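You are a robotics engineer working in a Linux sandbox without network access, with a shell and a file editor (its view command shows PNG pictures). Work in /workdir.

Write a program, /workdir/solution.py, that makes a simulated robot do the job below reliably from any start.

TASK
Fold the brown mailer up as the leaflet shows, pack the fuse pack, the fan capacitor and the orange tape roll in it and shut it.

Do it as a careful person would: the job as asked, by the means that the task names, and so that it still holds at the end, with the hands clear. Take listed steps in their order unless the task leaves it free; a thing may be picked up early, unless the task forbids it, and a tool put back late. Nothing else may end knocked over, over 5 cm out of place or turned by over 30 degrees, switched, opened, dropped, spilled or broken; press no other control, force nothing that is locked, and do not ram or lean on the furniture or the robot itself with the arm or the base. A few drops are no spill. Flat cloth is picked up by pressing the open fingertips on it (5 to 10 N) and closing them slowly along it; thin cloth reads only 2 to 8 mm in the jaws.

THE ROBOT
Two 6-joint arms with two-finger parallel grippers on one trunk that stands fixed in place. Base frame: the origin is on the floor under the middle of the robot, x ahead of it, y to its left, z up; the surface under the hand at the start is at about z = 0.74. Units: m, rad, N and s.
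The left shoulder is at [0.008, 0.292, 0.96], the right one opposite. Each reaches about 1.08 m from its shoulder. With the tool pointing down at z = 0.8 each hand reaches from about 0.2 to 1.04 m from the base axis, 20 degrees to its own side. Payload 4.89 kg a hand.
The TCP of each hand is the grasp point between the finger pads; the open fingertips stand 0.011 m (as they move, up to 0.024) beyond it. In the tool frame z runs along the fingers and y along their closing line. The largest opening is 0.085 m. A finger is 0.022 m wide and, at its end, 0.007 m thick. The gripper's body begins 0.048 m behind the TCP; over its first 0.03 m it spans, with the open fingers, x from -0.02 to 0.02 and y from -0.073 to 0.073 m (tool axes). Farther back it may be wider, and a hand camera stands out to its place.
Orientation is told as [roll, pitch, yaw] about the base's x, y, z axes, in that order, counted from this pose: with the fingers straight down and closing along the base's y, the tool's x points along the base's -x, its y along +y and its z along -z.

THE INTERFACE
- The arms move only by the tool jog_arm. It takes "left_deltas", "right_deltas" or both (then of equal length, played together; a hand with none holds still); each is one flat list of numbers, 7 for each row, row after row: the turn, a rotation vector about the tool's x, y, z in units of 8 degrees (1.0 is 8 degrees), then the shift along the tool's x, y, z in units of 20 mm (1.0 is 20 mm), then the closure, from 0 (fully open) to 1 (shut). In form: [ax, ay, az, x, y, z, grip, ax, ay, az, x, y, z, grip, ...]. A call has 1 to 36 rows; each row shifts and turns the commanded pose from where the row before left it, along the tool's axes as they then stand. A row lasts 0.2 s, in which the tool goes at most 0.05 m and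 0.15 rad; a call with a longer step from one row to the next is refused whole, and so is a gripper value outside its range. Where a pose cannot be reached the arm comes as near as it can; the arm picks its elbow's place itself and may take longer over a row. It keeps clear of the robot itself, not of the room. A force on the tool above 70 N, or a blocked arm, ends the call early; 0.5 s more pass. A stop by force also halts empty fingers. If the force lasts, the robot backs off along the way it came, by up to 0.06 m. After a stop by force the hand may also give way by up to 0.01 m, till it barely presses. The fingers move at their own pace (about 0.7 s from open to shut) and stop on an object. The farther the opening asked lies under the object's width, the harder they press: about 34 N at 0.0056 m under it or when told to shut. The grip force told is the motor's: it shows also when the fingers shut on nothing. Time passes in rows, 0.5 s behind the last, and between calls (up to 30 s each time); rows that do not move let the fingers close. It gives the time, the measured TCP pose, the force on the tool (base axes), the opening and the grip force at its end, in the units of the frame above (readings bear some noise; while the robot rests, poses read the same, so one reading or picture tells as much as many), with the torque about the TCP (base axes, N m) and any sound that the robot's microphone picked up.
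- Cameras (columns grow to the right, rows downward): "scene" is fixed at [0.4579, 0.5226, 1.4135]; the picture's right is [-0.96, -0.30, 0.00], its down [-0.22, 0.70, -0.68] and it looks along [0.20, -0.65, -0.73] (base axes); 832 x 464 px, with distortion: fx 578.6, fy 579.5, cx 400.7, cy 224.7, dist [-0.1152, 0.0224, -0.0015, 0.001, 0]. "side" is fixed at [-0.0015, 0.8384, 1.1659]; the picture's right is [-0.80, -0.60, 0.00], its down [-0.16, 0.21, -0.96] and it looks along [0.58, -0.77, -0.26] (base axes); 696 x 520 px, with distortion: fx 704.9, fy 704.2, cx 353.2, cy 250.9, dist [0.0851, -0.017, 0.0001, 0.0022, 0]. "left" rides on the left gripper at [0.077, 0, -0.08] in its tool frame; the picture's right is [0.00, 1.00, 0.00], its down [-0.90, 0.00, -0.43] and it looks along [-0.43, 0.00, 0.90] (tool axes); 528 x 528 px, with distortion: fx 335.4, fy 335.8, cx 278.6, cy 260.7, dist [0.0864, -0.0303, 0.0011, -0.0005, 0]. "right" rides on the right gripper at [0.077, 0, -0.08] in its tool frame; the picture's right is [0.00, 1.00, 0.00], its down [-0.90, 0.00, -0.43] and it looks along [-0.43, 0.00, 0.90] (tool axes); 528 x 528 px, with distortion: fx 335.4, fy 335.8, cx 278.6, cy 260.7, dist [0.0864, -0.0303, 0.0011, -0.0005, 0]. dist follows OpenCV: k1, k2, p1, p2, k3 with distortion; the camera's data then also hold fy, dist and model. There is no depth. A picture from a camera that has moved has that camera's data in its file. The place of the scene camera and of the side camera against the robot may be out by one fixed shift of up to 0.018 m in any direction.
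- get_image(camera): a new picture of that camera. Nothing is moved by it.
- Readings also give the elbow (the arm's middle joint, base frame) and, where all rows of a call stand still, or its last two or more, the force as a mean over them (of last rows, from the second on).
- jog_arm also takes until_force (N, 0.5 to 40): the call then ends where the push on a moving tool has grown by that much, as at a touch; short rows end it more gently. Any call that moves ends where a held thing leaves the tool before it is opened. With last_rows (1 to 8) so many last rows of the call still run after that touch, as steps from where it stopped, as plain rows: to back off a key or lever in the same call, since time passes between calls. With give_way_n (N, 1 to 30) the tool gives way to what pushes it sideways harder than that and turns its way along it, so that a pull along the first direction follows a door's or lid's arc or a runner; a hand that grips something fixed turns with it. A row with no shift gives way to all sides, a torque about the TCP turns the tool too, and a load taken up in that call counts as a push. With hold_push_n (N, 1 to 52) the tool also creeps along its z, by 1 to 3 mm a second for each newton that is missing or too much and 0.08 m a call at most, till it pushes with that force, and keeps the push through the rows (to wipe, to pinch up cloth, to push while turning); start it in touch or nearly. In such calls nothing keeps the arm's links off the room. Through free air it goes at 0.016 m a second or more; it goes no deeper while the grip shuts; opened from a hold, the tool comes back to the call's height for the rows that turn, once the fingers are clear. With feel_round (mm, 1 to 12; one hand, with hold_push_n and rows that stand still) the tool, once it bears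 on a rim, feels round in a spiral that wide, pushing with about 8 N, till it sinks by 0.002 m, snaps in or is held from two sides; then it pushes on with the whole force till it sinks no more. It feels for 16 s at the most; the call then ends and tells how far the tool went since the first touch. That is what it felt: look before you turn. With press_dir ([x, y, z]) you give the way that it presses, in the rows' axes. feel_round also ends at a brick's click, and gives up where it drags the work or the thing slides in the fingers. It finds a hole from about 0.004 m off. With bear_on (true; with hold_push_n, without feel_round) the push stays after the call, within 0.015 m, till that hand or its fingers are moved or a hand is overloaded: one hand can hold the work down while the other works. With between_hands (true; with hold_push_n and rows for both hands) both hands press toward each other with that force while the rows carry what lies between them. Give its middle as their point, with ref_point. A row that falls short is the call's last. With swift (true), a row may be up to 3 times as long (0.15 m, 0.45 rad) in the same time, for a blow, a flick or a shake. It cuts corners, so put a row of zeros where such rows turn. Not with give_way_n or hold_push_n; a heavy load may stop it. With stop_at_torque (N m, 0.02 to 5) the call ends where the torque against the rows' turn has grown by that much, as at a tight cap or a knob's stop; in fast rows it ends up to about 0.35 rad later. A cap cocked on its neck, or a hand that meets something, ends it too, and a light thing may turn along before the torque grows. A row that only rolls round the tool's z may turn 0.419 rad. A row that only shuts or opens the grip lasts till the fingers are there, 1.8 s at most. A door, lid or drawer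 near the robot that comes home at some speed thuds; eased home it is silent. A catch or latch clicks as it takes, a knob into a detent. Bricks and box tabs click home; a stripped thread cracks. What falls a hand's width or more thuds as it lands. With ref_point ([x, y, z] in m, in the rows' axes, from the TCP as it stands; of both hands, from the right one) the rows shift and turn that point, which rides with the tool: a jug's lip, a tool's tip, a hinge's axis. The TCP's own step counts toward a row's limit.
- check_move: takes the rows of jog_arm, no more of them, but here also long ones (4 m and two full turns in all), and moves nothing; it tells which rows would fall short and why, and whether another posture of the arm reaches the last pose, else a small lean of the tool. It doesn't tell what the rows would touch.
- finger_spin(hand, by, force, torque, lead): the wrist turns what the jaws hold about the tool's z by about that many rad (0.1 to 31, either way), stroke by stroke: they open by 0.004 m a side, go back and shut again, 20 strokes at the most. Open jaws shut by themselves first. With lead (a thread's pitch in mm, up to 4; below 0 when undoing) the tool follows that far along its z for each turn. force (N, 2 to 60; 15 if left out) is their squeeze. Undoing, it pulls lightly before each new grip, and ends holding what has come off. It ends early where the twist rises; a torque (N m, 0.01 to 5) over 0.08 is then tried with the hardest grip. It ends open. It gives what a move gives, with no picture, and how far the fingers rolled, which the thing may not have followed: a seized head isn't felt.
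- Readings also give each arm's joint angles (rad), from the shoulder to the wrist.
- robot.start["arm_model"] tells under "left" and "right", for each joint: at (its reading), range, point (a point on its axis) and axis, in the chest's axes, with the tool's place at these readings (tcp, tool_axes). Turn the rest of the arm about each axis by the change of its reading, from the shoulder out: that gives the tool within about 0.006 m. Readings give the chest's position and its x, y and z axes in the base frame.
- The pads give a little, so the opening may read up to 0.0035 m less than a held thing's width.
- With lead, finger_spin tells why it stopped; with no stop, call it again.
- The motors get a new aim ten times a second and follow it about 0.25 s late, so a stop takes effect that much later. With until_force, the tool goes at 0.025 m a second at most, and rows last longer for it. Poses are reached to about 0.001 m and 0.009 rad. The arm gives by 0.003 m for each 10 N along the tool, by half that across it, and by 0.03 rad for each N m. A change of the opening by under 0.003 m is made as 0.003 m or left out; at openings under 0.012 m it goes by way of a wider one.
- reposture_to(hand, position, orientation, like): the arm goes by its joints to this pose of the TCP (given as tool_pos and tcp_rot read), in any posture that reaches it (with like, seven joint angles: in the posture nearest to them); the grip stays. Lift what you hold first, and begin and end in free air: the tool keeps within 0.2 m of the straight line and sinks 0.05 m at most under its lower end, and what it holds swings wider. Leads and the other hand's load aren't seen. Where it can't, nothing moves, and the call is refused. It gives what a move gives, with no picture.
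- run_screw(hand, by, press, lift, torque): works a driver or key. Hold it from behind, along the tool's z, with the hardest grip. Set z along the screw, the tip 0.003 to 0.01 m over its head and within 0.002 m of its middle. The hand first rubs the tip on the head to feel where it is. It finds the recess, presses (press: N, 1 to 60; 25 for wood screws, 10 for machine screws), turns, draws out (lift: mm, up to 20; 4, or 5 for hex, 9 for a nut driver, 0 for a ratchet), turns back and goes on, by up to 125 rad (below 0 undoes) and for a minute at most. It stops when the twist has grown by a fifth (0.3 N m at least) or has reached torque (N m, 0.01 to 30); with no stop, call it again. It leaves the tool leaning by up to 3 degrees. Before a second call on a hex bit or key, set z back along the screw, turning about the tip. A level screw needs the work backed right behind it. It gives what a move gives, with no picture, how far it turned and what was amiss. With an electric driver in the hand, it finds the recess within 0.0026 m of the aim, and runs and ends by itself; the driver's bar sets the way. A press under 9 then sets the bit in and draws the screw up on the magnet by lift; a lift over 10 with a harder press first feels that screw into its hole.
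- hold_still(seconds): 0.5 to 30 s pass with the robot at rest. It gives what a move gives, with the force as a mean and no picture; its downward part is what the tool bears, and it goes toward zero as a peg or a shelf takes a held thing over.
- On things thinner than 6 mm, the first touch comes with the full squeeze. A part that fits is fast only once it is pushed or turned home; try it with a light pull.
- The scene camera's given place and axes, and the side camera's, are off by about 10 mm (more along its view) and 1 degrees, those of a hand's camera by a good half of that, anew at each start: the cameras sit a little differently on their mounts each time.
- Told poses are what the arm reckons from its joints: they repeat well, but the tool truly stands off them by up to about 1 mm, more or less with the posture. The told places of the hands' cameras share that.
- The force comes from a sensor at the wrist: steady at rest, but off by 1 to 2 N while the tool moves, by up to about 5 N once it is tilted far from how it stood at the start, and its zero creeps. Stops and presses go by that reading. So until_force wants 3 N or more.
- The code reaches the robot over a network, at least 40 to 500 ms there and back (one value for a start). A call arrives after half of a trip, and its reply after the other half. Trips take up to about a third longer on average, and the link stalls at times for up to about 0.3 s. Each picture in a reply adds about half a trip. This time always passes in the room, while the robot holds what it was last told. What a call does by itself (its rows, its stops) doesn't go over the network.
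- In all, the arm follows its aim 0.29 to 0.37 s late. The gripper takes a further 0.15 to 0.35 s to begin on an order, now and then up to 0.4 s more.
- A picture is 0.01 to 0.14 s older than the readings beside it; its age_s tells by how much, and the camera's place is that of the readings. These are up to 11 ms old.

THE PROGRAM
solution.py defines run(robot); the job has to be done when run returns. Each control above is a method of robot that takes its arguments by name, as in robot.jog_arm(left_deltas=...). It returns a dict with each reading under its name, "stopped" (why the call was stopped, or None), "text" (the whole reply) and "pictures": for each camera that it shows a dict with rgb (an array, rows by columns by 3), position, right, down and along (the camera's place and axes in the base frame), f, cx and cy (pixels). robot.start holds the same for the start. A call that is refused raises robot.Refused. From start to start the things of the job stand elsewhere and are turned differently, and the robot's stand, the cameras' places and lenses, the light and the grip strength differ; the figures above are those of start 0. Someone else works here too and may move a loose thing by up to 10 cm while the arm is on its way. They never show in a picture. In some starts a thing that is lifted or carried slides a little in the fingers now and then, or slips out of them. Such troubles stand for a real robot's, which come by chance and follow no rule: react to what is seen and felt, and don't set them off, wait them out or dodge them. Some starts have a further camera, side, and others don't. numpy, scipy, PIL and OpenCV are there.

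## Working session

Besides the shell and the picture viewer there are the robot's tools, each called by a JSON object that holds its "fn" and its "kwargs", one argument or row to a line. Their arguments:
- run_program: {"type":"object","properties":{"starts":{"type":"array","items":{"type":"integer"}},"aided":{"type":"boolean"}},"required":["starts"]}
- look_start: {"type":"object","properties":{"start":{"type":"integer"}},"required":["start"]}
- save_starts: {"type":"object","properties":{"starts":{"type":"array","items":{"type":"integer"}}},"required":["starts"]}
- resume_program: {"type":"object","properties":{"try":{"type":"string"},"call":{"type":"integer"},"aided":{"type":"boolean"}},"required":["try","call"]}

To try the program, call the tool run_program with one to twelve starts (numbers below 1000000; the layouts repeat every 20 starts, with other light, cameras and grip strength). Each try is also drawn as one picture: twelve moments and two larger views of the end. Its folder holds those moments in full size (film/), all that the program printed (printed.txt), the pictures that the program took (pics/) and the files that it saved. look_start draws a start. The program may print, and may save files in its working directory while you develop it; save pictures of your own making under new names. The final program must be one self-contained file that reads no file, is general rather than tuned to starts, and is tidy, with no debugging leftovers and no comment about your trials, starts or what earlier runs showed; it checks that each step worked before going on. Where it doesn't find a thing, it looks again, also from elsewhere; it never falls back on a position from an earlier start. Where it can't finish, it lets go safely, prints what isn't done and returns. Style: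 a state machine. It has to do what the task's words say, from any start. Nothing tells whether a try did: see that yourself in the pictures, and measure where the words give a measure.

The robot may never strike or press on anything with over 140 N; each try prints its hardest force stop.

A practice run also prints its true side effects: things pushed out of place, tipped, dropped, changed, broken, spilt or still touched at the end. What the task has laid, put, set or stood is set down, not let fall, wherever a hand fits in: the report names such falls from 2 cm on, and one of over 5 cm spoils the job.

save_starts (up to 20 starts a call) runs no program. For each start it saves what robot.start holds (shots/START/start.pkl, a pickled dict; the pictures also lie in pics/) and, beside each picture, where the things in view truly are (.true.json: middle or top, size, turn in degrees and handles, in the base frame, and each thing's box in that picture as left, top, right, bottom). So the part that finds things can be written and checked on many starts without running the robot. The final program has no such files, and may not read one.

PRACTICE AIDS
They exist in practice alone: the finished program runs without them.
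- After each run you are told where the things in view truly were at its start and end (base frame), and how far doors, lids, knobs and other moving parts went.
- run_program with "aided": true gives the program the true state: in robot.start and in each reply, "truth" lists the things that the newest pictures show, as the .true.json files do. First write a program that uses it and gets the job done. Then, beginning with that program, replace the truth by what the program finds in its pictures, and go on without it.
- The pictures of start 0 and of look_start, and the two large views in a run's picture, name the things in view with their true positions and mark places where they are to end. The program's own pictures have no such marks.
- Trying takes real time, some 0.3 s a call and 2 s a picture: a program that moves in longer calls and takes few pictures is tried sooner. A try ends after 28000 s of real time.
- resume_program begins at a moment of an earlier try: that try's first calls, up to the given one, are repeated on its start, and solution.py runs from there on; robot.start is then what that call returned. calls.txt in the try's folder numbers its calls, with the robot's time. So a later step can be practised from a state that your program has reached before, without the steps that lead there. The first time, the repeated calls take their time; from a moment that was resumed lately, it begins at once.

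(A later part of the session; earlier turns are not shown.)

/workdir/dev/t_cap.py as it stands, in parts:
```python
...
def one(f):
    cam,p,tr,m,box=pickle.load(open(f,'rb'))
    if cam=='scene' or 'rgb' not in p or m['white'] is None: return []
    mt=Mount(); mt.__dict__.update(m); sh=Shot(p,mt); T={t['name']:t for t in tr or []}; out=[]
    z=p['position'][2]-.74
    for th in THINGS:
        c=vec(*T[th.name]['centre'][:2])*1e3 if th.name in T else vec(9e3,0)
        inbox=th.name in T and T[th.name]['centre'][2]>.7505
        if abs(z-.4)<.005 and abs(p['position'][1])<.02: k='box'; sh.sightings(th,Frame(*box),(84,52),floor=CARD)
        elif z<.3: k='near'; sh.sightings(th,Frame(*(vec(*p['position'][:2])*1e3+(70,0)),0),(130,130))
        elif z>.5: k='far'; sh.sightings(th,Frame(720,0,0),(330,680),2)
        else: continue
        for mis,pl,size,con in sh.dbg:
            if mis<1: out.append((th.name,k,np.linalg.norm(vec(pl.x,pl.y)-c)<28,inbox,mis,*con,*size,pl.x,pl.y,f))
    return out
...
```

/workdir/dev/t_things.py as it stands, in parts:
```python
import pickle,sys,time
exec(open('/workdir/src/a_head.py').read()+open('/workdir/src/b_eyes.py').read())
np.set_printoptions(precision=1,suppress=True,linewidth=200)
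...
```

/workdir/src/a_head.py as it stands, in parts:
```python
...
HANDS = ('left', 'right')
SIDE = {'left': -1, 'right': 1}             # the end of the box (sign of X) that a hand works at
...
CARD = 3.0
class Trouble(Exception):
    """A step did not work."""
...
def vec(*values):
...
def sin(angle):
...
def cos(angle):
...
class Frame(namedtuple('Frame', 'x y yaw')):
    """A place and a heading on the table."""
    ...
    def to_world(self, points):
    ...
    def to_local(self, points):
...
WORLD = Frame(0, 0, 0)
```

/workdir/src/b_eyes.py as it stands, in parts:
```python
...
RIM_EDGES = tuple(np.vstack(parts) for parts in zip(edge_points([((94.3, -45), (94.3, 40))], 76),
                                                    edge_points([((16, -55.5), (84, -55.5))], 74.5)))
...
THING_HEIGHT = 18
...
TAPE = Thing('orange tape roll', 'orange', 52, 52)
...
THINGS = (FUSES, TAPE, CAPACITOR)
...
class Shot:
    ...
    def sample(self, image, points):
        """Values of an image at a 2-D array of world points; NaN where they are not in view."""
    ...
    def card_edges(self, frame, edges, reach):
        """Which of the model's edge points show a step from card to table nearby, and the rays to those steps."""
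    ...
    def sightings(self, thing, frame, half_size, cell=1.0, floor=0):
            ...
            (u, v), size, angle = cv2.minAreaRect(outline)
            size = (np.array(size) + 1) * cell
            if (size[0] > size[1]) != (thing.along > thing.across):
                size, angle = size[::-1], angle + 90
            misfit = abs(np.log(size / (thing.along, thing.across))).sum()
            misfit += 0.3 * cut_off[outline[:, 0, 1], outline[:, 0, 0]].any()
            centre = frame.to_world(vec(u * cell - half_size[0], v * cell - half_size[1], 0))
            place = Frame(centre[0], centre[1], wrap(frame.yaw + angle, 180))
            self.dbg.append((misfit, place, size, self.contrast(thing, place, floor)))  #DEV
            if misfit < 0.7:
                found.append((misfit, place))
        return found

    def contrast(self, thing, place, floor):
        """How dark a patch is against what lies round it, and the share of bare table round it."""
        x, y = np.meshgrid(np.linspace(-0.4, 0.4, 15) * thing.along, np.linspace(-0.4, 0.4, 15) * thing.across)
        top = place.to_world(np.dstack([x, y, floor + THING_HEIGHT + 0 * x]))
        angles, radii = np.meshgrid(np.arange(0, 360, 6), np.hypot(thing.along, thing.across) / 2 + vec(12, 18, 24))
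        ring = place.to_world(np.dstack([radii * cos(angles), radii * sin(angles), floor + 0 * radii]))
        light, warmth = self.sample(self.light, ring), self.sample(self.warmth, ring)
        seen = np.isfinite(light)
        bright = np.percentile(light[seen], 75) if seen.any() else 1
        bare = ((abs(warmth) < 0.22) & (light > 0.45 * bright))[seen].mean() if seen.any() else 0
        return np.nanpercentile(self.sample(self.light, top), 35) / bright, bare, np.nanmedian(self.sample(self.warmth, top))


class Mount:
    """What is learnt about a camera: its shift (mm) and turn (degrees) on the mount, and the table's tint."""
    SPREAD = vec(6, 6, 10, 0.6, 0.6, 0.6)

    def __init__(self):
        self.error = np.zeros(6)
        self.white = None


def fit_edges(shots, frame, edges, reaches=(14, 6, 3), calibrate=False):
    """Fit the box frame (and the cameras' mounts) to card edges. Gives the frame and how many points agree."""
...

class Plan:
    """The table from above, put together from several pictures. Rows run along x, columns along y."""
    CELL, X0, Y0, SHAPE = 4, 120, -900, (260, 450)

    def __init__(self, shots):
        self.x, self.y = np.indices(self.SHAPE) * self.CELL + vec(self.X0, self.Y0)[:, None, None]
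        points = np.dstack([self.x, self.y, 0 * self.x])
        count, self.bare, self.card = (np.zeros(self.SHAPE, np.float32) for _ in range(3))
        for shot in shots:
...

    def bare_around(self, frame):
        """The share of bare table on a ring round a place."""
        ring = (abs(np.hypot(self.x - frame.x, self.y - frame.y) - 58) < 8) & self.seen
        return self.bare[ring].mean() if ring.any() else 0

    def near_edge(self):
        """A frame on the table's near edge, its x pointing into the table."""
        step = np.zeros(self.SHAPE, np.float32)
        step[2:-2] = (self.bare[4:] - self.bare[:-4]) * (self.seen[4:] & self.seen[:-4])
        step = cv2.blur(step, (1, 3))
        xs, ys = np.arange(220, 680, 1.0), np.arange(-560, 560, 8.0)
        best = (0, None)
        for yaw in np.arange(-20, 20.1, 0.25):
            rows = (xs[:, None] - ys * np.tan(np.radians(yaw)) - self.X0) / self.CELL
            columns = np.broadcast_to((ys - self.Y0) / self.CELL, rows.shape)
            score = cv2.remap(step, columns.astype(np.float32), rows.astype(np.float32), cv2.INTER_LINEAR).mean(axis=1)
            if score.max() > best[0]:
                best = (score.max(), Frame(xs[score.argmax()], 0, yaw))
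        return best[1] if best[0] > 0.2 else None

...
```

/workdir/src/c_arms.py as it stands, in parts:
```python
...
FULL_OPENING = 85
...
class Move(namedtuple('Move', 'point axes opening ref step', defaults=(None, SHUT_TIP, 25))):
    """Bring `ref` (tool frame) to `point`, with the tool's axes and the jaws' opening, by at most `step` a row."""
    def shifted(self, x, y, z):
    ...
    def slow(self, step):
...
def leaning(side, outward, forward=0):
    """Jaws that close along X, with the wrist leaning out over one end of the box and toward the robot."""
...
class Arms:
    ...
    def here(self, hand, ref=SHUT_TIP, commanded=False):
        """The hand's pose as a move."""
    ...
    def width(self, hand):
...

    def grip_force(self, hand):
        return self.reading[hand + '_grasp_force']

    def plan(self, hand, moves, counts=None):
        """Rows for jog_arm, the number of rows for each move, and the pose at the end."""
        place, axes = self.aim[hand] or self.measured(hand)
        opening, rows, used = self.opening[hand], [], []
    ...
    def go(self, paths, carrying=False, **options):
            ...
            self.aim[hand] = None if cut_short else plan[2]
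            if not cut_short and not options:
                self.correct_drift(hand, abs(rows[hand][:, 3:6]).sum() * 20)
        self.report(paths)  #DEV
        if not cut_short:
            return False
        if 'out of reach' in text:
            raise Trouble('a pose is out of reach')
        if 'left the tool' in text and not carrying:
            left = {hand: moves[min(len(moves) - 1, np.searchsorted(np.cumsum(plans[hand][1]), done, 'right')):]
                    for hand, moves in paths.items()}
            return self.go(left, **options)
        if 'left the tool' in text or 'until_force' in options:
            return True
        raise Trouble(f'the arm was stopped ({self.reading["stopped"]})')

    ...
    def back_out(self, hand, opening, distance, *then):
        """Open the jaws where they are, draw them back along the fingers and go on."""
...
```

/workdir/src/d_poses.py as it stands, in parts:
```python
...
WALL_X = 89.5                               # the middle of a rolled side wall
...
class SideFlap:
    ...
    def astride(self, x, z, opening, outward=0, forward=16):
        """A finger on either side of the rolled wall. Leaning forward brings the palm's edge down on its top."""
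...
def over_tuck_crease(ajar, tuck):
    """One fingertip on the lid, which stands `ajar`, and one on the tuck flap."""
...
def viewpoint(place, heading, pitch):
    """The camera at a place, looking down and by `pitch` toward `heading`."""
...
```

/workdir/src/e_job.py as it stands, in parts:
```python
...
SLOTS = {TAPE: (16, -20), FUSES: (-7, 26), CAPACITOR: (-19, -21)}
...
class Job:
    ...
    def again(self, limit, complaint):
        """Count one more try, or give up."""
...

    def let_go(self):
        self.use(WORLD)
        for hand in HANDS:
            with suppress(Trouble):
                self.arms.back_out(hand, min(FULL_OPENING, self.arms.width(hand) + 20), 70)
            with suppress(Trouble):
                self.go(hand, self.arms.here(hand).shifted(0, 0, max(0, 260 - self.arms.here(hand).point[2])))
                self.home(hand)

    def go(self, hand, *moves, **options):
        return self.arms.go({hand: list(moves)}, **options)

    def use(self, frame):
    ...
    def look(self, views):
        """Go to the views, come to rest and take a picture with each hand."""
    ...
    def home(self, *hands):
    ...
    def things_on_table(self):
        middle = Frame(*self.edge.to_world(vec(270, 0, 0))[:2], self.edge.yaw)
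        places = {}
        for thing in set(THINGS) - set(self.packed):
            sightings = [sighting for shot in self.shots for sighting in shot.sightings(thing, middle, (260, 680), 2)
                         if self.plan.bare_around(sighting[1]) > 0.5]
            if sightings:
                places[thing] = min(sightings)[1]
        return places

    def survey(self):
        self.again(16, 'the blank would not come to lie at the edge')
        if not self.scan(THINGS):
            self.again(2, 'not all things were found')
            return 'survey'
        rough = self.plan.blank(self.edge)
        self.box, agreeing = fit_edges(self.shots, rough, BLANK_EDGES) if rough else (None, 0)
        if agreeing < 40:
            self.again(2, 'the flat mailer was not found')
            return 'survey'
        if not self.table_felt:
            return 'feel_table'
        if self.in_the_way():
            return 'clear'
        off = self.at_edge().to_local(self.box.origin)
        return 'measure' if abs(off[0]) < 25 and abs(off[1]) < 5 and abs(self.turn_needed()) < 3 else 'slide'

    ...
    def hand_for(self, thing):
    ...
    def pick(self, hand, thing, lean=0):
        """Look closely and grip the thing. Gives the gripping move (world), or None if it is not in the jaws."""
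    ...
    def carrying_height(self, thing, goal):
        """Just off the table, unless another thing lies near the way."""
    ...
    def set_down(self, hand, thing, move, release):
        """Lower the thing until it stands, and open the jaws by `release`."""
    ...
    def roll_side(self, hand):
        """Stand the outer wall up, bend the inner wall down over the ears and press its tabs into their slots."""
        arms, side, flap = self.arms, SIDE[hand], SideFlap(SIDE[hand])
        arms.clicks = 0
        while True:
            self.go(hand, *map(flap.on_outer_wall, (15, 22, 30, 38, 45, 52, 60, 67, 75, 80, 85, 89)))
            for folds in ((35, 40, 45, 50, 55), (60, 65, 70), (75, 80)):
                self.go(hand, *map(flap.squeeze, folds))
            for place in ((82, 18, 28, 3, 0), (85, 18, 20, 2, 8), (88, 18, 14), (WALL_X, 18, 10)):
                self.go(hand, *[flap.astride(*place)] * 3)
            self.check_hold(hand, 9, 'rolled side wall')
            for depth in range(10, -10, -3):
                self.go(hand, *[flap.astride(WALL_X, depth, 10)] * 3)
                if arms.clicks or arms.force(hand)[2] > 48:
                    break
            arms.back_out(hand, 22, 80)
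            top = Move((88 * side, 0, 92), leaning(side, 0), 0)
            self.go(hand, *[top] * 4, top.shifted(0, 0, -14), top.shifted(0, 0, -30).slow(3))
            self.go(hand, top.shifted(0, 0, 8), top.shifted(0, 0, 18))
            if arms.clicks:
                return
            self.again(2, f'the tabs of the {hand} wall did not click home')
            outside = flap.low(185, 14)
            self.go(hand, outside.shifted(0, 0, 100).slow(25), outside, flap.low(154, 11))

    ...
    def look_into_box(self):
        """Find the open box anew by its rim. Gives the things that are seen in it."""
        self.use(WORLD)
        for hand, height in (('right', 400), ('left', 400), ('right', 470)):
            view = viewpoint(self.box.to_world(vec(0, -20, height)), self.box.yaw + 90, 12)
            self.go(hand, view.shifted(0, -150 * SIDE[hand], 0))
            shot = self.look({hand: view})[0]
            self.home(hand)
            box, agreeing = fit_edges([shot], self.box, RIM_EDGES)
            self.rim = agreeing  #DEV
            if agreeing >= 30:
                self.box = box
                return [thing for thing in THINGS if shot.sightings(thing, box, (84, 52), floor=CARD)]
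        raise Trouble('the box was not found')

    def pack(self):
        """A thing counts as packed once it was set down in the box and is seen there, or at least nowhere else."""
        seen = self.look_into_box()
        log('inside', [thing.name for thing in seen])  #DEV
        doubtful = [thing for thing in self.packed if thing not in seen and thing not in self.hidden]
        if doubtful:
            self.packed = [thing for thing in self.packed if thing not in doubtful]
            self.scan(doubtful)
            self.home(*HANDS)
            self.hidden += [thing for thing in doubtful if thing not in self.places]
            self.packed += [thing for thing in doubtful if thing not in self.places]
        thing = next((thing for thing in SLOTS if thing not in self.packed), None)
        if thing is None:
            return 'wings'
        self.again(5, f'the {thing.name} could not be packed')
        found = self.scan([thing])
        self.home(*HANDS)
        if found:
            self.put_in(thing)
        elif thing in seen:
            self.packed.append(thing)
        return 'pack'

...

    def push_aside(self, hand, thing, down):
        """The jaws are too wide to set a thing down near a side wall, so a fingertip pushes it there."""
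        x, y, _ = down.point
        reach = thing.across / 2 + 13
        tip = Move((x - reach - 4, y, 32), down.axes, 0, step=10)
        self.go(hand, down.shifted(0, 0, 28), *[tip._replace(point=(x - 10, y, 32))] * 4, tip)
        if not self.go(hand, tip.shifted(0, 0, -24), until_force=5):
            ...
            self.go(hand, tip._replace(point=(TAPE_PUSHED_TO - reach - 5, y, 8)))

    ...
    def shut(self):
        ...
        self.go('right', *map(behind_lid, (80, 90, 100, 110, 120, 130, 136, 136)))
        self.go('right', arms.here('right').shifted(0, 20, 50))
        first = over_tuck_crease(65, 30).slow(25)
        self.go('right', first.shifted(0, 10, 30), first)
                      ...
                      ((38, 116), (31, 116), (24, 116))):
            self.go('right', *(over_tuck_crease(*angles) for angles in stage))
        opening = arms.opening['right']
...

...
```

```bash
cd /workdir; python3 - <<'E'
def sub(s,a,b):
    assert s.count(a)==1,(s.count(a),a); return s.replace(a,b)
def between(s,a,b,new):
    i=s.index(a); j=s.index(b,i); return s[:i]+new+s[j:]
p='src/b_eyes.py'; s=open(p).read()
s=between(s,"            self.dbg.append(","\n\nclass Mount",'''            if misfit < 0.7:
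                misfit += self.doubt(thing, place, floor)
            self.dbg.append((misfit, place, size, (0, 0, 0)))  #DEV
            if misfit < 0.7:
                found.append((misfit, place))
        return found

    def doubt(self, thing, place, floor):
        """A penalty for a patch on the table with little bare table round it, or a black one that is not dark."""
        x, y = np.meshgrid(np.linspace(-0.4, 0.4, 15) * thing.along, np.linspace(-0.4, 0.4, 15) * thing.across)
        top = place.to_world(np.dstack([x, y, floor + THING_HEIGHT + 0 * x]))
        angles, radii = np.meshgrid(np.arange(0, 360, 6), np.hypot(thing.along, thing.across) / 2 + vec(12, 18, 24))
        ring = place.to_world(np.dstack([radii * cos(angles), radii * sin(angles), floor + 0 * radii]))
        (top_light, top_warmth), (light, warmth) = (
            [values[np.isfinite(values)] for values in (self.sample(self.light, points), self.sample(self.warmth, points))]
            for points in (top, ring))
        if not (light.size and top_light.size):
            return 1
        bright = np.percentile(light, 75)
        if thing.colour == 'black' and (abs(np.median(top_warmth)) > 0.2
                                        or np.percentile(top_light, 35) > (0.6 if floor else 0.46) * bright):
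            return 1
        return 0 if floor else 0.7 * (1 - ((abs(warmth) < 0.22) & (light > 0.45 * bright)).mean())
''')
s=between(s,"    def bare_around(","    def near_edge","")
s=sub(s,"class Plan:",'''def search_rim(shot, guess):
    """The frame near `guess` at which most of the rim's edges are seen."""
    shifts = range(-120, 121, 20)
    frames = [Frame(guess.x + x, guess.y + y, guess.yaw + yaw) for x in shifts for y in shifts for yaw in (0, -15, 15)]
    return fit_edges([shot], max(frames, key=lambda frame: len(shot.card_edges(frame, RIM_EDGES, 12)[0])), RIM_EDGES)[0]


class Plan:''')
open(p,'w').write(s)
p='src/c_arms.py'; s=open(p).read()
s=sub(s,"if 'left the tool' in text and not carrying:","if 'left the tool' in text and (not carrying or all(map(self.holds, paths))):")
s=sub(s,"""    def grip_force(self, hand):
        return self.reading[hand + '_grasp_force']
""","""    def grip_force(self, hand):
        return self.reading[hand + '_grasp_force']

    def holds(self, hand):
        return self.grip_force(hand) > 4 and self.width(hand) > 1.5
""")
open(p,'w').write(s)
p='src/e_job.py'; s=open(p).read()
s=between(s,"    def let_go(self)","    def go(self",'''    def let_go(self):
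        self.use(WORLD)
        for hand in HANDS:
            with suppress(Trouble):
                self.arms.back_out(hand, min(FULL_OPENING, self.arms.width(hand) + 20), 70)
            with suppress(Trouble):
                self.go(hand, self.arms.here(hand).shifted(-30, 0, max(0, 260 - self.arms.here(hand).point[2])))
            with suppress(Trouble):
                self.home(hand)

''')
s=between(s,"        middle = Frame(*self.edge.to_world(vec(270","    def survey",'''        middle = Frame(*self.edge.to_world(vec(245, 0, 0))[:2], self.edge.yaw)
        places = {}
        for thing in set(THINGS) - set(self.packed):
            sightings = [sighting for shot in self.shots for sighting in shot.sightings(thing, middle, (250, 640), 2)]
            if sightings and min(sightings)[0] < 0.58:
                places[thing] = min(sightings)[1]
        return places

''')
s=sub(s,"((82, 18, 28, 3, 0), (85, 18, 20, 2, 8), (88, 18, 14), (WALL_X, 18, 10))","((81, 18, 29, 3), (85, 18, 20, 2), (88, 18, 13), (WALL_X, 18, 7))")
s=sub(s,"flap.astride(WALL_X, depth, 10)","flap.astride(WALL_X, depth, 7)")
s=sub(s,"self.again(2, f'the tabs","self.again(3, f'the tabs")
s=between(s,"        for hand, height in (('right', 400)","    def pack(self)",'''        for hand, height in (('right', 400), ('left', 400), ('right', 470), ('left', 430)):
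            view = viewpoint(self.box.to_world(vec(0, -20, height)), self.box.yaw + 90, 12)
            self.go(hand, view.shifted(0, -150 * SIDE[hand], 0))
            shot = self.look({hand: view})[0]
            self.home(hand)
            box, agreeing = fit_edges([shot], self.box, RIM_EDGES)
            self.rim = agreeing  #DEV
            if agreeing >= 45:
                self.box = box
                return [thing for thing in THINGS if shot.sightings(thing, box, (84, 52), floor=CARD)]
            self.box = search_rim(shot, self.box)
        raise Trouble('the box was not found')

''')
s=between(s,"        if found:\n            self.put_in","    def push_aside",'''        if not found:
            self.packed += [thing] * (thing in seen)
        elif (abs(self.box.to_local(self.places[thing].origin)[:2]) < (230, 170)).all():
            self.drag_clear(thing)
        else:
            self.put_in(thing)
        return 'pack'

    def drag_clear(self, thing):
        """A fingertip draws a thing that lies close to the box out to where the hand fits round it."""
        self.use(self.box)
        x, y, _ = self.box.to_local(self.places[thing].origin)
        hand = 'right' if x > 0 else 'left'
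        above = Move((x, y, THING_HEIGHT + 15), leaning(SIDE[hand], 35), 0, step=10)
        self.go(hand, above.shifted(70 * SIDE[hand], 0, 100).slow(30), above)
        self.go(hand, above._replace(point=(x, y, 8), step=3), until_force=5)
        pressing = self.arms.here(hand).shifted(0, 0, -1.5).slow(6)
        self.go(hand, pressing, pressing.shifted(270 * SIDE[hand] - x, 0, 0))
        self.go(hand, self.arms.here(hand).shifted(0, 0, 100))
        self.home(hand)

    def put_in(self, thing):
        hand, (x, y) = self.hand_for(thing), SLOTS[thing]
        side, lean = SIDE[hand], 16 if y > 0 else 0
        held = self.pick(hand, thing, lean)
        if held:
            z, height = held.point[2], self.carrying_height(thing, self.box.to_world(vec(250 * side, -20, 0)))
            self.go(hand, held.shifted(0, 0, height).slow(8), carrying=True)
            self.use(self.box)
            down = Move((x, y, z + CARD), leaning(side, 0, lean), None, held.ref, 15)
            way = [down._replace(point=point) for point in (
                (250 * side, -20, z + height), (160 * side, -20, z + 96), (x, min(y, 0), z + 96))]
            if self.arms.holds(hand) and not self.go(hand, *way, carrying=True):
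                self.lower_in(hand, thing, down, way)
            self.go(hand, self.arms.here(hand).shifted(0, 0, max(0, 130 - self.arms.here(hand).point[2])))
            self.go(hand, self.arms.here(hand)._replace(point=(230 * side, -40, 200)))
        self.home(hand)

    def lower_in(self, hand, thing, down, way):
        """Lower the thing into the box; if it meets the rim, take it back out and set it on the table."""
        x, y, z = down.point
        if not self.go(hand, down.shifted(0, -2, 62), down.shifted(0, -2, 25), until_force=8, carrying=True):
            self.set_down(hand, thing, down, 6)
            self.packed.append(thing)
            if thing == TAPE:
                self.push_aside(hand, thing, down)
            self.go(hand, self.arms.here(hand)._replace(point=(x, min(y, 0), 125)))
        elif self.arms.holds(hand):
            aside = down._replace(point=(290 * SIDE[hand], -20, z - CARD))
            self.go(hand, way[-1], aside.shifted(0, 0, 96), aside.shifted(0, 0, 25))
            self.set_down(hand, thing, aside, 24)

''')
s=between(s,"        first = over_tuck_crease(65, 30)","            self.go('right', *(over_tuck",'''        first = over_tuck_crease(50, 50).slow(12)
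        self.go('right', first.shifted(0, 35, 58).slow(25), first)
        for stage in (((45, 55), (45, 65), (45, 80)), ((45, 92), (45, 104)), ((45, 116),),
                      ((38, 116), (31, 116), (24, 116))):
''')
s=sub(s,"        self.go('right', arms.here('right').shifted(0, 20, 50))","        self.go('right', arms.here('right').shifted(0, 20, 50), arms.here('right').shifted(0, 35, 62))")
open(p,'w').write(s)
E
sed -i 's/if mis<1:/if mis<.7:/' dev/t_cap.py; python3 dev/t_cap.py; python3 - <<'E'
import pickle,numpy as np,collections
R=pickle.load(open('/tmp/R.pkl','rb')); np.set_printoptions(precision=2,suppress=True,linewidth=200)
print(collections.Counter((r[0][:4],r[1],bool(r[2])) for r in R))
for r in R:
    if not r[2]: print(r[0],r[1],np.array(r[4:12]),r[-1][14:])
E
./mk.py
```

```text
Counter({('fan ', 'far', True): 112, ('oran', 'far', True): 106, ('fuse', 'far', True): 97, ('oran', 'box', True): 20, ('fan ', 'far', False): 18, ('fuse', 'box', True): 17, ('fuse', 'near', True): 13, ('fan ', 'near', True): 12, ('oran', 'near', True): 12, ('fan ', 'box', True): 5})
fan capacitor far [  0.64   0.     0.     0.    28.    52.   951.   233.  ] 040_start0/pic_013.pkl
fan capacitor far [  0.66   0.     0.     0.    26.    50.   950.   232.  ] 040_start0/pic_040.pkl
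fan capacitor far [   0.68    0.      0.      0.     34.     38.    612.   -618.  ] 040_start13/pic_041.pkl
fan capacitor far [   0.68    0.      0.      0.     34.     38.    612.   -618.  ] 040_start13/pic_050.pkl
fan capacitor far [   0.68    0.      0.      0.     36.     38.    619.   -620.  ] 040_start8/pic_014.pkl
fan capacitor far [   0.68    0.      0.      0.     36.     38.    617.   -620.  ] 040_start8/pic_042.pkl
fan capacitor far [   0.68    0.      0.      0.     36.     38.    617.   -620.  ] 040_start8/pic_051.pkl
fan capacitor far [   0.68    0.      0.      0.     34.     38.    618.   -620.  ] 040_start8/pic_060.pkl
fan capacitor far [   0.63    0.      0.      0.     36.     38.    658.   -663.  ] 042_start12/pic_199.pkl
fan capacitor far [   0.63    0.      0.      0.     36.     38.    658.   -663.  ] 042_start12/pic_228.pkl
fan capacitor far [   0.45    0.      0.      0.     36.     46.    658.   -663.  ] 042_start12/pic_254.pkl
fan capacitor far [   0.59    0.      0.      0.     36.     40.    659.   -663.  ] 042_start12/pic_274.pkl
fan capacitor far [   0.62    0.      0.      0.     36.     38.    660.   -663.  ] 042_start12/pic_294.pkl
fan capacitor far [   0.54    0.      0.      0.     36.     42.    656.   -663.  ] 042_start12/pic_314.pkl
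fan capacitor far [   0.59    0.      0.      0.     36.     40.    657.   -663.  ] 042_start12/pic_334.pkl
fan capacitor far [   0.66    0.      0.      0.     36.     38.    659.   -604.  ] 042_start15/pic_053.pkl
fan capacitor far [   0.68    0.      0.      0.     34.     38.    528.   -620.  ] 042_start7/pic_035.pkl
fan capacitor far [   0.68    0.      0.      0.     34.     38.    538.   -612.  ] 042_start7/pic_299.pkl
1418 lines
```

{"fn": "run_program", "kwargs": {
  "starts": [12,10,14,17],
  "aided": true
}}

```text
start 12: the program ran to its end; ended at 703 s after 330 calls; force stops 0; side effects: none; picture: runs/045_start12/film.png
truly, at the start (base frame, m): brown mailer middle [0.706, -0.09, 0.741], turned -67.0 degrees; fuse pack middle [0.8, 0.231, 0.749], turned -6.0 degrees; brown mailer inside top [0.71, -0.088, 0.743], turned -67.0 degrees; fan capacitor middle [0.904, -0.214, 0.749], turned 121.0 degrees; orange tape roll middle [0.65, -0.346, 0.749], turned -28.0 degrees; brown mailer left inner wall middle [0.624, 0.103, 0.741], turned to 0.0 degrees (shut 90.0, open 0.0); brown mailer left lid wing middle [0.828, 0.08, 0.741], turned to 0.0 degrees (shut 90.0, open 0.0); brown mailer left wall top middle [0.64, 0.067, 0.741], turned to 0.0 degrees (shut 90.0, open 0.0); brown mailer left back ear middle [0.743, 0.05, 0.741], turned to 0.0 degrees (shut 90.0, open 0.0); brown mailer left outer wall middle [0.655, 0.03, 0.741], turned to -0.0 degrees (shut 90.0, open 0.0); brown mailer right front ear middle [0.669, -0.23, 0.741], turned to -0.0 degrees (shut 90.0, open 0.0); brown mailer left front ear middle [0.579, -0.02, 0.741], turned to -0.0 degrees (shut 90.0, open 0.0); brown mailer lid middle [0.871, -0.02, 0.741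], turned to -0.0 degrees (shut 90.0, open 0.0); brown mailer back wall middle [0.789, -0.054, 0.741], turned to -0.0 degrees (shut 90.0, open 0.0); brown mailer tuck flap middle [0.95, 0.014, 0.741], turned to -0.0 degrees (shut 90.0, open 0.0); brown mailer right inner wall middle [0.788, -0.282, 0.741], turned to 0.0 degrees (shut 90.0, open 0.0)
truly, at the end (base frame, m): brown mailer middle [0.636, 0.0, 0.741], turned -90.0 degrees; fuse pack middle [0.664, 0.007, 0.752], turned -90.0 degrees; brown mailer inside top [0.64, 0.0, 0.743], turned -90.0 degrees; fan capacitor middle [0.612, 0.018, 0.752], turned 90.0 degrees; orange tape roll middle [0.618, -0.047, 0.752], turned -25.0 degrees; brown mailer left wall top middle [0.636, 0.09, 0.814], turned to 93.1 degrees (shut 90.0, open 0.0); brown mailer right wall top middle [0.636, -0.091, 0.814], turned to 90.6 degrees (shut 90.0, open 0.0); brown mailer right front ear middle [0.606, -0.091, 0.777], turned to 89.5 degrees (shut 90.0, open 0.0); brown mailer left front ear middle [0.605, 0.089, 0.777], turned to 90.0 degrees (shut 90.0, open 0.0); brown mailer left outer wall middle [0.636, 0.093, 0.778], turned to 89.7 degrees (shut 90.0, open 0.0); brown mailer right outer wall middle [0.637, -0.094, 0.778], turned to 89.6 degrees (shut 90.0, open 0.0); brown mailer left lid wing middle [0.638, 0.081, 0.786], turned to 90.8 degrees (shut 90.0, open 0.0); brown mailer left inner wall middle [0.636, 0.086, 0.778], turned to 86.3 degrees (shut 90.0, open 0.0); brown mailer right inner wall middle [0.636, -0.087, 0.779], turned to 88.9 degrees (shut 90.0, open 0.0); brown mailer right lid wing middle [0.638, -0.081, 0.786], turned to 92.5 degrees (shut 90.0, open 0.0); brown mailer left back ear middle [0.665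, 0.09, 0.776], turned to 90.0 degrees (shut 90.0, open 0.0)
truly, parts that move: brown mailer left inner wall turns from 90 (shut) to 0 (open) degrees: 0 at the start, 0 to 109.6 on the way, 86.3 at the end; brown mailer left lid wing turns from 90 (shut) to 0 (open) degrees: 0 at the start, 0 to 161 on the way, 90.8 at the end; brown mailer left wall top turns from 90 (shut) to 0 (open) degrees: 0 at the start, 0 to 98.8 on the way, 93.1 at the end; brown mailer left back ear turns from 90 (shut) to 0 (open) degrees: 0 at the start, -14.8 to 167.8 on the way, 90 at the end; brown mailer left outer wall turns from 90 (shut) to 0 (open) degrees: -0 at the start, -2.3 to 90.5 on the way, 89.7 at the end; brown mailer right front ear turns from 90 (shut) to 0 (open) degrees: -0 at the start, -0 to 169.9 on the way, 89.5 at the end; brown mailer left front ear turns from 90 (shut) to 0 (open) degrees: -0 at the start, -0 to 169.5 on the way, 90 at the end; brown mailer lid turns from 90 (shut) to 0 (open) degrees: -0 at the start, -25.7 to 90.9 on the way, 90.9 at the end
Not done: "check_lid" and all steps after it, because the lid is not shut.

start 10: the program ran to its end; ended at 717 s after 328 calls; force stops 0; side effects: none; picture: runs/045_start10/film.png
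truly, at the start (base frame, m): brown mailer middle [0.53, -0.026, 0.741], turned -74.0 degrees; fuse pack middle [0.523, 0.324, 0.749], turned -74.0 degrees; brown mailer inside top [0.534, -0.025, 0.743], turned -74.0 degrees; fan capacitor middle [0.713, -0.245, 0.749], turned -49.0 degrees; orange tape roll middle [0.433, -0.244, 0.749], turned -12.0 degrees; brown mailer left lid wing middle [0.671, 0.128, 0.741], turned to 0.0 degrees (shut 90.0, open 0.0); brown mailer left back ear middle [0.584, 0.108, 0.741], turned to 0.0 degrees (shut 90.0, open 0.0); brown mailer right inner wall middle [0.588, -0.227, 0.741], turned to 0.0 degrees (shut 90.0, open 0.0); brown mailer tuck flap middle [0.784, 0.048, 0.741], turned to -0.0 degrees (shut 90.0, open 0.0); brown mailer left inner wall middle [0.472, 0.175, 0.741], turned to 0.0 degrees (shut 90.0, open 0.0); brown mailer lid middle [0.702, 0.024, 0.741], turned to -0.0 degrees (shut 90.0, open 0.0); brown mailer left wall top middle [0.482, 0.137, 0.741], turned to 0.0 degrees (shut 90.0, open 0.0); brown mailer right wall top middle [0.577, -0.189, 0.741], turned to 0.0 degrees (shut 90.0, open 0.0); brown mailer left outer wall middle [0.494, 0.099, 0.741], turned to -0.0 degrees (shut 90.0, open 0.0); brown mailer right outer wall middle [0.566, -0.151, 0.741], turned to -0.0 degrees (shut 90.0, open 0.0); brown mailer back wall middle [0.617, -0.001, 0.741], turned to -0.0 degrees (shut 90.0, open 0.0)
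truly, at the end (base frame, m): brown mailer middle [0.559, 0.0, 0.741], turned -90.0 degrees; fuse pack middle [0.586, 0.006, 0.752], turned -89.0 degrees; brown mailer inside top [0.563, 0.0, 0.743], turned -90.0 degrees; fan capacitor middle [0.541, 0.017, 0.752], turned -89.0 degrees; orange tape roll middle [0.539, -0.048, 0.752], turned -15.0 degrees; brown mailer right wall top middle [0.56, -0.09, 0.814], turned to 91.0 degrees (shut 90.0, open 0.0); brown mailer left wall top middle [0.558, 0.091, 0.814], turned to 93.2 degrees (shut 90.0, open 0.0); brown mailer right front ear middle [0.529, -0.09, 0.777], turned to 89.7 degrees (shut 90.0, open 0.0); brown mailer left front ear middle [0.528, 0.09, 0.777], turned to 89.5 degrees (shut 90.0, open 0.0); brown mailer right outer wall middle [0.56, -0.093, 0.778], turned to 89.6 degrees (shut 90.0, open 0.0); brown mailer left outer wall middle [0.558, 0.094, 0.778], turned to 89.6 degrees (shut 90.0, open 0.0); brown mailer right lid wing middle [0.562, -0.081, 0.785], turned to 91.3 degrees (shut 90.0, open 0.0); brown mailer right inner wall middle [0.56, -0.086, 0.778], turned to 88.4 degrees (shut 90.0, open 0.0); brown mailer left lid wing middle [0.561, 0.082, 0.785], turned to 91.2 degrees (shut 90.0, open 0.0); brown mailer left inner wall middle [0.559, 0.087, 0.778], turned to 86.3 degrees (shut 90.0, open 0.0); brown mailer right back ear middle [0.589, -0.09, 0.776], turned to 89.5 degrees (shut 90.0, open 0.0)
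truly, parts that move: brown mailer left lid wing turns from 90 (shut) to 0 (open) degrees: 0 at the start, 0 to 161 on the way, 91.2 at the end; brown mailer left back ear turns from 90 (shut) to 0 (open) degrees: 0 at the start, -48 to 170.8 on the way, 89.5 at the end; brown mailer right inner wall turns from 90 (shut) to 0 (open) degrees: 0 at the start, 0 to 109.8 on the way, 88.4 at the end; brown mailer tuck flap turns from 90 (shut) to 0 (open) degrees: -0 at the start, -0.8 to 118.7 on the way, 88.2 at the end; brown mailer left inner wall turns from 90 (shut) to 0 (open) degrees: 0 at the start, 0 to 110.3 on the way, 86.3 at the end; brown mailer lid turns from 90 (shut) to 0 (open) degrees: -0 at the start, -29.2 to 91.5 on the way, 91.5 at the end; brown mailer left wall top turns from 90 (shut) to 0 (open) degrees: 0 at the start, 0 to 99.1 on the way, 93.2 at the end; brown mailer right wall top turns from 90 (shut) to 0 (open) degrees: 0 at the start, 0 to 94.2 on the way, 91 at the end
Not done: "check_lid" and all steps after it, because the lid is not shut.

start 14: the program ran to its end; ended at 829 s after 339 calls; force stops 0; side effects: none; picture: runs/045_start14/film.png
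truly, at the start (base frame, m): brown mailer middle [0.622, -0.07, 0.741], turned -76.0 degrees; fuse pack middle [0.621, 0.267, 0.749], turned -77.0 degrees; brown mailer inside top [0.626, -0.07, 0.743], turned -76.0 degrees; fan capacitor middle [0.509, -0.28, 0.749], turned -173.0 degrees; orange tape roll middle [0.465, -0.181, 0.749], turned 147.0 degrees; brown mailer right front ear middle [0.562, -0.202, 0.741], turned to -0.0 degrees (shut 90.0, open 0.0); brown mailer right wall top middle [0.662, -0.236, 0.741], turned to 0.0 degrees (shut 90.0, open 0.0); brown mailer left inner wall middle [0.573, 0.133, 0.741], turned to 0.0 degrees (shut 90.0, open 0.0); brown mailer right inner wall middle [0.671, -0.274, 0.741], turned to 0.0 degrees (shut 90.0, open 0.0); brown mailer right outer wall middle [0.653, -0.197, 0.741], turned to -0.0 degrees (shut 90.0, open 0.0); brown mailer left wall top middle [0.582, 0.095, 0.741], turned to 0.0 degrees (shut 90.0, open 0.0); brown mailer left back ear middle [0.682, 0.061, 0.741], turned to 0.0 degrees (shut 90.0, open 0.0); brown mailer left lid wing middle [0.77, 0.078, 0.741], turned to 0.0 degrees (shut 90.0, open 0.0); brown mailer left outer wall middle [0.591, 0.056, 0.741], turned to -0.0 degrees (shut 90.0, open 0.0); brown mailer front wall middle [0.534, -0.092, 0.741], turned to -0.0 degrees (shut 90.0, open 0.0); brown mailer right back ear middle [0.736, -0.16, 0.741], turned to 0.0 degrees (shut 90.0, open 0.0)
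truly, at the end (base frame, m): brown mailer middle [0.561, 0.0, 0.741], turned -90.0 degrees; fuse pack middle [0.588, 0.006, 0.752], turned -89.0 degrees; brown mailer inside top [0.565, 0.0, 0.743], turned -90.0 degrees; fan capacitor middle [0.543, 0.018, 0.752], turned -90.0 degrees; orange tape roll middle [0.541, -0.049, 0.752], turned 143.0 degrees; brown mailer left wall top middle [0.561, 0.09, 0.814], turned to 92.9 degrees (shut 90.0, open 0.0); brown mailer right wall top middle [0.561, -0.09, 0.814], turned to 90.6 degrees (shut 90.0, open 0.0); brown mailer right front ear middle [0.531, -0.09, 0.777], turned to 89.5 degrees (shut 90.0, open 0.0); brown mailer left front ear middle [0.53, 0.09, 0.777], turned to 89.5 degrees (shut 90.0, open 0.0); brown mailer left outer wall middle [0.561, 0.093, 0.778], turned to 89.6 degrees (shut 90.0, open 0.0); brown mailer right outer wall middle [0.561, -0.094, 0.778], turned to 89.6 degrees (shut 90.0, open 0.0); brown mailer left lid wing middle [0.563, 0.081, 0.785], turned to 91.0 degrees (shut 90.0, open 0.0); brown mailer right lid wing middle [0.563, -0.081, 0.785], turned to 91.9 degrees (shut 90.0, open 0.0); brown mailer right inner wall middle [0.561, -0.087, 0.779], turned to 88.8 degrees (shut 90.0, open 0.0); brown mailer left inner wall middle [0.561, 0.086, 0.778], turned to 86.5 degrees (shut 90.0, open 0.0); brown mailer left back ear middle [0.59, 0.09, 0.776], turned to 89.5 degrees (shut 90.0, open 0.0)
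truly, parts that move: brown mailer right front ear turns from 90 (shut) to 0 (open) degrees: -0 at the start, -0 to 169.6 on the way, 89.5 at the end; brown mailer right wall top turns from 90 (shut) to 0 (open) degrees: 0 at the start, 0 to 94.1 on the way, 90.6 at the end; brown mailer left inner wall turns from 90 (shut) to 0 (open) degrees: 0 at the start, 0 to 99.3 on the way, 86.5 at the end; brown mailer right inner wall turns from 90 (shut) to 0 (open) degrees: 0 at the start, 0 to 109.8 on the way, 88.8 at the end; brown mailer right outer wall turns from 90 (shut) to 0 (open) degrees: -0 at the start, -0.7 to 90.5 on the way, 89.6 at the end; brown mailer left wall top turns from 90 (shut) to 0 (open) degrees: 0 at the start, 0 to 99.1 on the way, 92.9 at the end; brown mailer left back ear turns from 90 (shut) to 0 (open) degrees: 0 at the start, -44.9 to 168.1 on the way, 89.5 at the end; brown mailer left lid wing turns from 90 (shut) to 0 (open) degrees: 0 at the start, 0 to 159.2 on the way, 91 at the end
Not done: "check_lid" and all steps after it, because the lid is not shut.

start 17: the program ran to its end; ended at 318 s after 208 calls; force stops 0; side effects: none; picture: runs/045_start17/film.png
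truly, at the start (base frame, m): brown mailer middle [0.615, -0.096, 0.741], turned -104.0 degrees; fuse pack middle [0.694, 0.281, 0.749], turned 144.0 degrees; brown mailer inside top [0.619, -0.097, 0.743], turned -104.0 degrees; fan capacitor middle [0.779, -0.33, 0.749], turned -91.0 degrees; orange tape roll middle [0.846, -0.447, 0.749], turned -113.0 degrees; brown mailer left inner wall middle [0.664, 0.107, 0.741], turned to 0.0 degrees (shut 90.0, open 0.0); brown mailer left wall top middle [0.655, 0.069, 0.741], turned to 0.0 degrees (shut 90.0, open 0.0); brown mailer left outer wall middle [0.645, 0.03, 0.741], turned to -0.0 degrees (shut 90.0, open 0.0); brown mailer right inner wall middle [0.565, -0.299, 0.741], turned to 0.0 degrees (shut 90.0, open 0.0); brown mailer left front ear middle [0.555, 0.036, 0.741], turned to -0.0 degrees (shut 90.0, open 0.0); brown mailer right wall top middle [0.575, -0.261, 0.741], turned to 0.0 degrees (shut 90.0, open 0.0); brown mailer right outer wall middle [0.584, -0.222, 0.741], turned to -0.0 degrees (shut 90.0, open 0.0); brown mailer right front ear middle [0.501, -0.186, 0.741], turned to -0.0 degrees (shut 90.0, open 0.0); brown mailer left back ear middle [0.728, -0.006, 0.741], turned to 0.0 degrees (shut 90.0, open 0.0); brown mailer right back ear middle [0.674, -0.228, 0.741], turned to 0.0 degrees (shut 90.0, open 0.0); brown mailer front wall middle [0.527, -0.075, 0.741], turned to -0.0 degrees (shut 90.0, open 0.0)
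truly, at the end (base frame, m): brown mailer middle [0.615, -0.096, 0.742], turned -104.0 degrees; fuse pack middle [0.695, 0.281, 0.749], turned 144.0 degrees; brown mailer inside top [0.619, -0.097, 0.743], turned -104.0 degrees; fan capacitor middle [0.763, -0.364, 0.749], turned -90.0 degrees; orange tape roll middle [0.846, -0.447, 0.749], turned -113.0 degrees; brown mailer right inner wall middle [0.565, -0.299, 0.741], turned to 0.0 degrees (shut 90.0, open 0.0); brown mailer right wall top middle [0.575, -0.261, 0.741], turned to 0.0 degrees (shut 90.0, open 0.0); brown mailer right outer wall middle [0.584, -0.222, 0.741], turned to -0.0 degrees (shut 90.0, open 0.0); brown mailer right front ear middle [0.501, -0.186, 0.742], turned to 0.0 degrees (shut 90.0, open 0.0); brown mailer right back ear middle [0.674, -0.228, 0.742], turned to 0.0 degrees (shut 90.0, open 0.0); brown mailer front wall middle [0.527, -0.075, 0.742], turned to 0.0 degrees (shut 90.0, open 0.0); brown mailer right lid wing middle [0.763, -0.244, 0.741], turned to 0.0 degrees (shut 90.0, open 0.0); brown mailer left inner wall middle [0.664, 0.107, 0.741], turned to 0.0 degrees (shut 90.0, open 0.0)
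truly, parts that move: brown mailer left inner wall turns from 90 (shut) to 0 (open) degrees: 0 at the start, 0 to 0 on the way, 0 at the end; brown mailer left wall top turns from 90 (shut) to 0 (open) degrees: 0 at the start, 0 to 0 on the way, 0 at the end; brown mailer left outer wall turns from 90 (shut) to 0 (open) degrees: -0 at the start, -0 to -0 on the way, -0 at the end; brown mailer right inner wall turns from 90 (shut) to 0 (open) degrees: 0 at the start, 0 to 0 on the way, 0 at the end; brown mailer left front ear turns from 90 (shut) to 0 (open) degrees: -0 at the start, -0 to -0 on the way, -0 at the end; brown mailer right wall top turns from 90 (shut) to 0 (open) degrees: 0 at the start, 0 to 0 on the way, 0 at the end; brown mailer right outer wall turns from 90 (shut) to 0 (open) degrees: -0 at the start, -0 to -0 on the way, -0 at the end; brown mailer right front ear turns from 90 (shut) to 0 (open) degrees: -0 at the start, -0 to -0 on the way, 0 at the end
Not done: "survey" and all steps after it, because the blank would not come to lie at the edge.
```

```bash
cd /workdir; ./lg '045_start1[024]' '^lid|^TROUBLE|^inside' 3 200; for s in 10 12 14; do grep -E ' shut:' runs/045_start$s/log.txt | tail -3 | head -2 | sed -E 's/ [lr][fb]e90//g' | cut -c1-130; grep -c 'roll_side.*e\[' runs/045_start$s/log.txt; done; grep -E '==|pick|set_aside|set_down' runs/045_start17/log.txt | sed -n '3,16p' | cut -c1-190
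```

```text
## 045_start10: Not done: "check_lid" and all steps after it, because the lid is not shut.
inside ['fuse pack', 'orange tape roll', 'fan capacitor']
lid [(np.float64(0.767477657545891), 0), (np.float64(0.8185161200795597), 0)]
TROUBLE the lid is not shut
## 045_start12: Not done: "check_lid" and all steps after it, because the lid is not shut.
inside ['fuse pack', 'orange tape roll', 'fan capacitor']
lid [(np.float64(0.8038129950234808), 0), (np.float64(0.7990792276506562), 0)]
TROUBLE the lid is not shut
## 045_start14: Not done: "check_lid" and all steps after it, because the lid is not shut.
inside ['fuse pack', 'orange tape roll', 'fan capacitor']
lid [(np.float64(0.7976281649608948), 0), (np.float64(0.8341006436244531), 0)]
TROUBLE the lid is not shut
315 shut:1317 r[0 -45 131]e[0 0 -1]w38.3/0 F[-1 -1 22][0 1 0] F89 B91 L92 T88 lo90 lt93 li86 lw91 rt91 |[0 -2 2] y-0 t0 
316 shut:1318 l[-162 -1 152]e[0 0 0]w28.4/0 F[-2 -2 -3][0 1 0] F89 L92 T88 lt93 li86 lw91 rt91 ri88 rw91 |[0 -2 1] y-0 t0 
27
317 shut:1317 r[0 -47 130]e[0 0 -1]w38.0/0 F[1 -1 20][0 0 -1] F89 B91 L91 T89 lo90 lt93 li86 lw91 rt91 |[1 0 1] y-0 t0 
318 shut:1318 l[-160 0 152]e[0 0 0]w28.4/0 F[2 0 -1][0 0 -1] F89 L91 T89 lt93 li86 lw91 rt91 ri89 rw92 |[0 0 1] y-0 t0 
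30
326 shut:1317 r[0 -46 131]e[0 0 -1]w38.4/0 F[-1 -1 23][-1 0 -1] F89 B91 L91 T88 lo90 lt93 li86 lw91 rt91 |[1 -1 2] y-0 t0 
327 shut:1318 l[-162 0 154]e[0 0 1]w28.3/0 F[-2 -1 1][-1 0 -1] F89 L91 T88 lt93 li86 lw91 rt91 ri89 rw92 |[0 -1 1] y-0 t0 
27
== survey after call 11 box [618 -94 -104] edge [504 0 0]  |[2 -2 2] y0 t0 {'oran': '[846 -444 90]', 'fan ': '[776 -328 0]', 'fuse': '[699 270 54]'}  {} true 
== clear after call 17 box [618 -94 -104] edge [504 0 0]  |[3 -3 2] y0 t0 {'oran': '[846 -443 0]', 'fan ': '[774 -328 0]', 'fuse': '[699 270 53]'}  {} true 
18 set_aside:915 l[480 381 279]e[0 1 -1]w85.3/0 F[0 0 0][0 1 1]  |[3 -3 2] y0 t0 
19 pick:960 r[773 -328 115]e[-1 0 0]w85.3/0 F[0 0 0][0 0 1]  |[3 -3 2] y0 t0 
21 pick:969 r[776 -329 31]e[0 0 0]w73.1/0 F[0 0 0][0 0 1]  |[3 -3 2] y0 t0 
22 pick:970 r[776 -329 5]e[0 0 0]w73.1/0 F[0 0 0][0 0 1]  |[3 -3 2] y0 t0 
23 pick:972 r[776 -329 3]e[0 0 0]w46.7/19 F[0 0 0][0 0 0]  |[3 -3 2] y0 t0 
24 set_aside:921 r[760 -364 15]e[0 0 0]w46.7/20 F[0 0 0][0 0 0]  |[3 -3 2] y0 t0 
25 set_down:996 r[759 -364 5]e[-1 0 2]w46.7/20 F[0 0 0][0 0 0]  |[3 -3 2] y0 t0 stopped in row 4 (right hand): TOUCH
26 set_down:997 r[759 -364 3]e[0 0 0]w71.3/0 F[0 0 0][0 0 0]  |[3 -3 2] y0 t0 
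27 set_aside:925 r[761 -363 146]e[1 1 1]w71.3/0 F[0 0 0][1 0 2]  |[3 -3 2] y0 t0 
28 set_aside:915 r[480 -381 280]e[0 -1 0]w85.3/0 F[0 0 0][1 0 0]  |[3 -3 2] y0 t0 
29 pick:960 l[700 269 116]e[1 -1 1]w85.3/0 F[0 0 0][-1 0 0]  |[3 -3 2] y0 t0 
31 pick:969 l[705 280 31]e[0 0 0]w85.3/0 F[0 0 0][-1 0 0]  |[3 -3 2] y0 t0 
```

```bash
cd /workdir; python3 - <<'E'
import pickle,numpy as np,cv2,glob
ims=[]
for d in ('045_start12','045_start10'):
    fs=[f for f in sorted(glob.glob(f'runs/{d}/pic_*.pkl'))]
    ps=[pickle.load(open(f,'rb')) for f in fs[-4:]]
    ims+=[p[1]['rgb'] for p in ps if p[0]!='scene'][-2:]
fs=sorted(glob.glob('runs/045_start17/pic_*.pkl')); ps=[pickle.load(open(f,'rb')) for f in fs[-14:]]
ps=[p for p in ps if p[0]=='right']
ims+=[min(ps,key=lambda p:p[1]['position'][2])[1]['rgb'],max(ps,key=lambda p:p[1]['position'][2])[1]['rgb']]
ims=[cv2.resize(i[...,::-1],(340,340),interpolation=cv2.INTER_AREA) for i in ims]
cv2.imwrite('v.png',np.vstack([np.hstack(ims[:3]),np.hstack(ims[3:])]))
E
```

```text
(no output)
```

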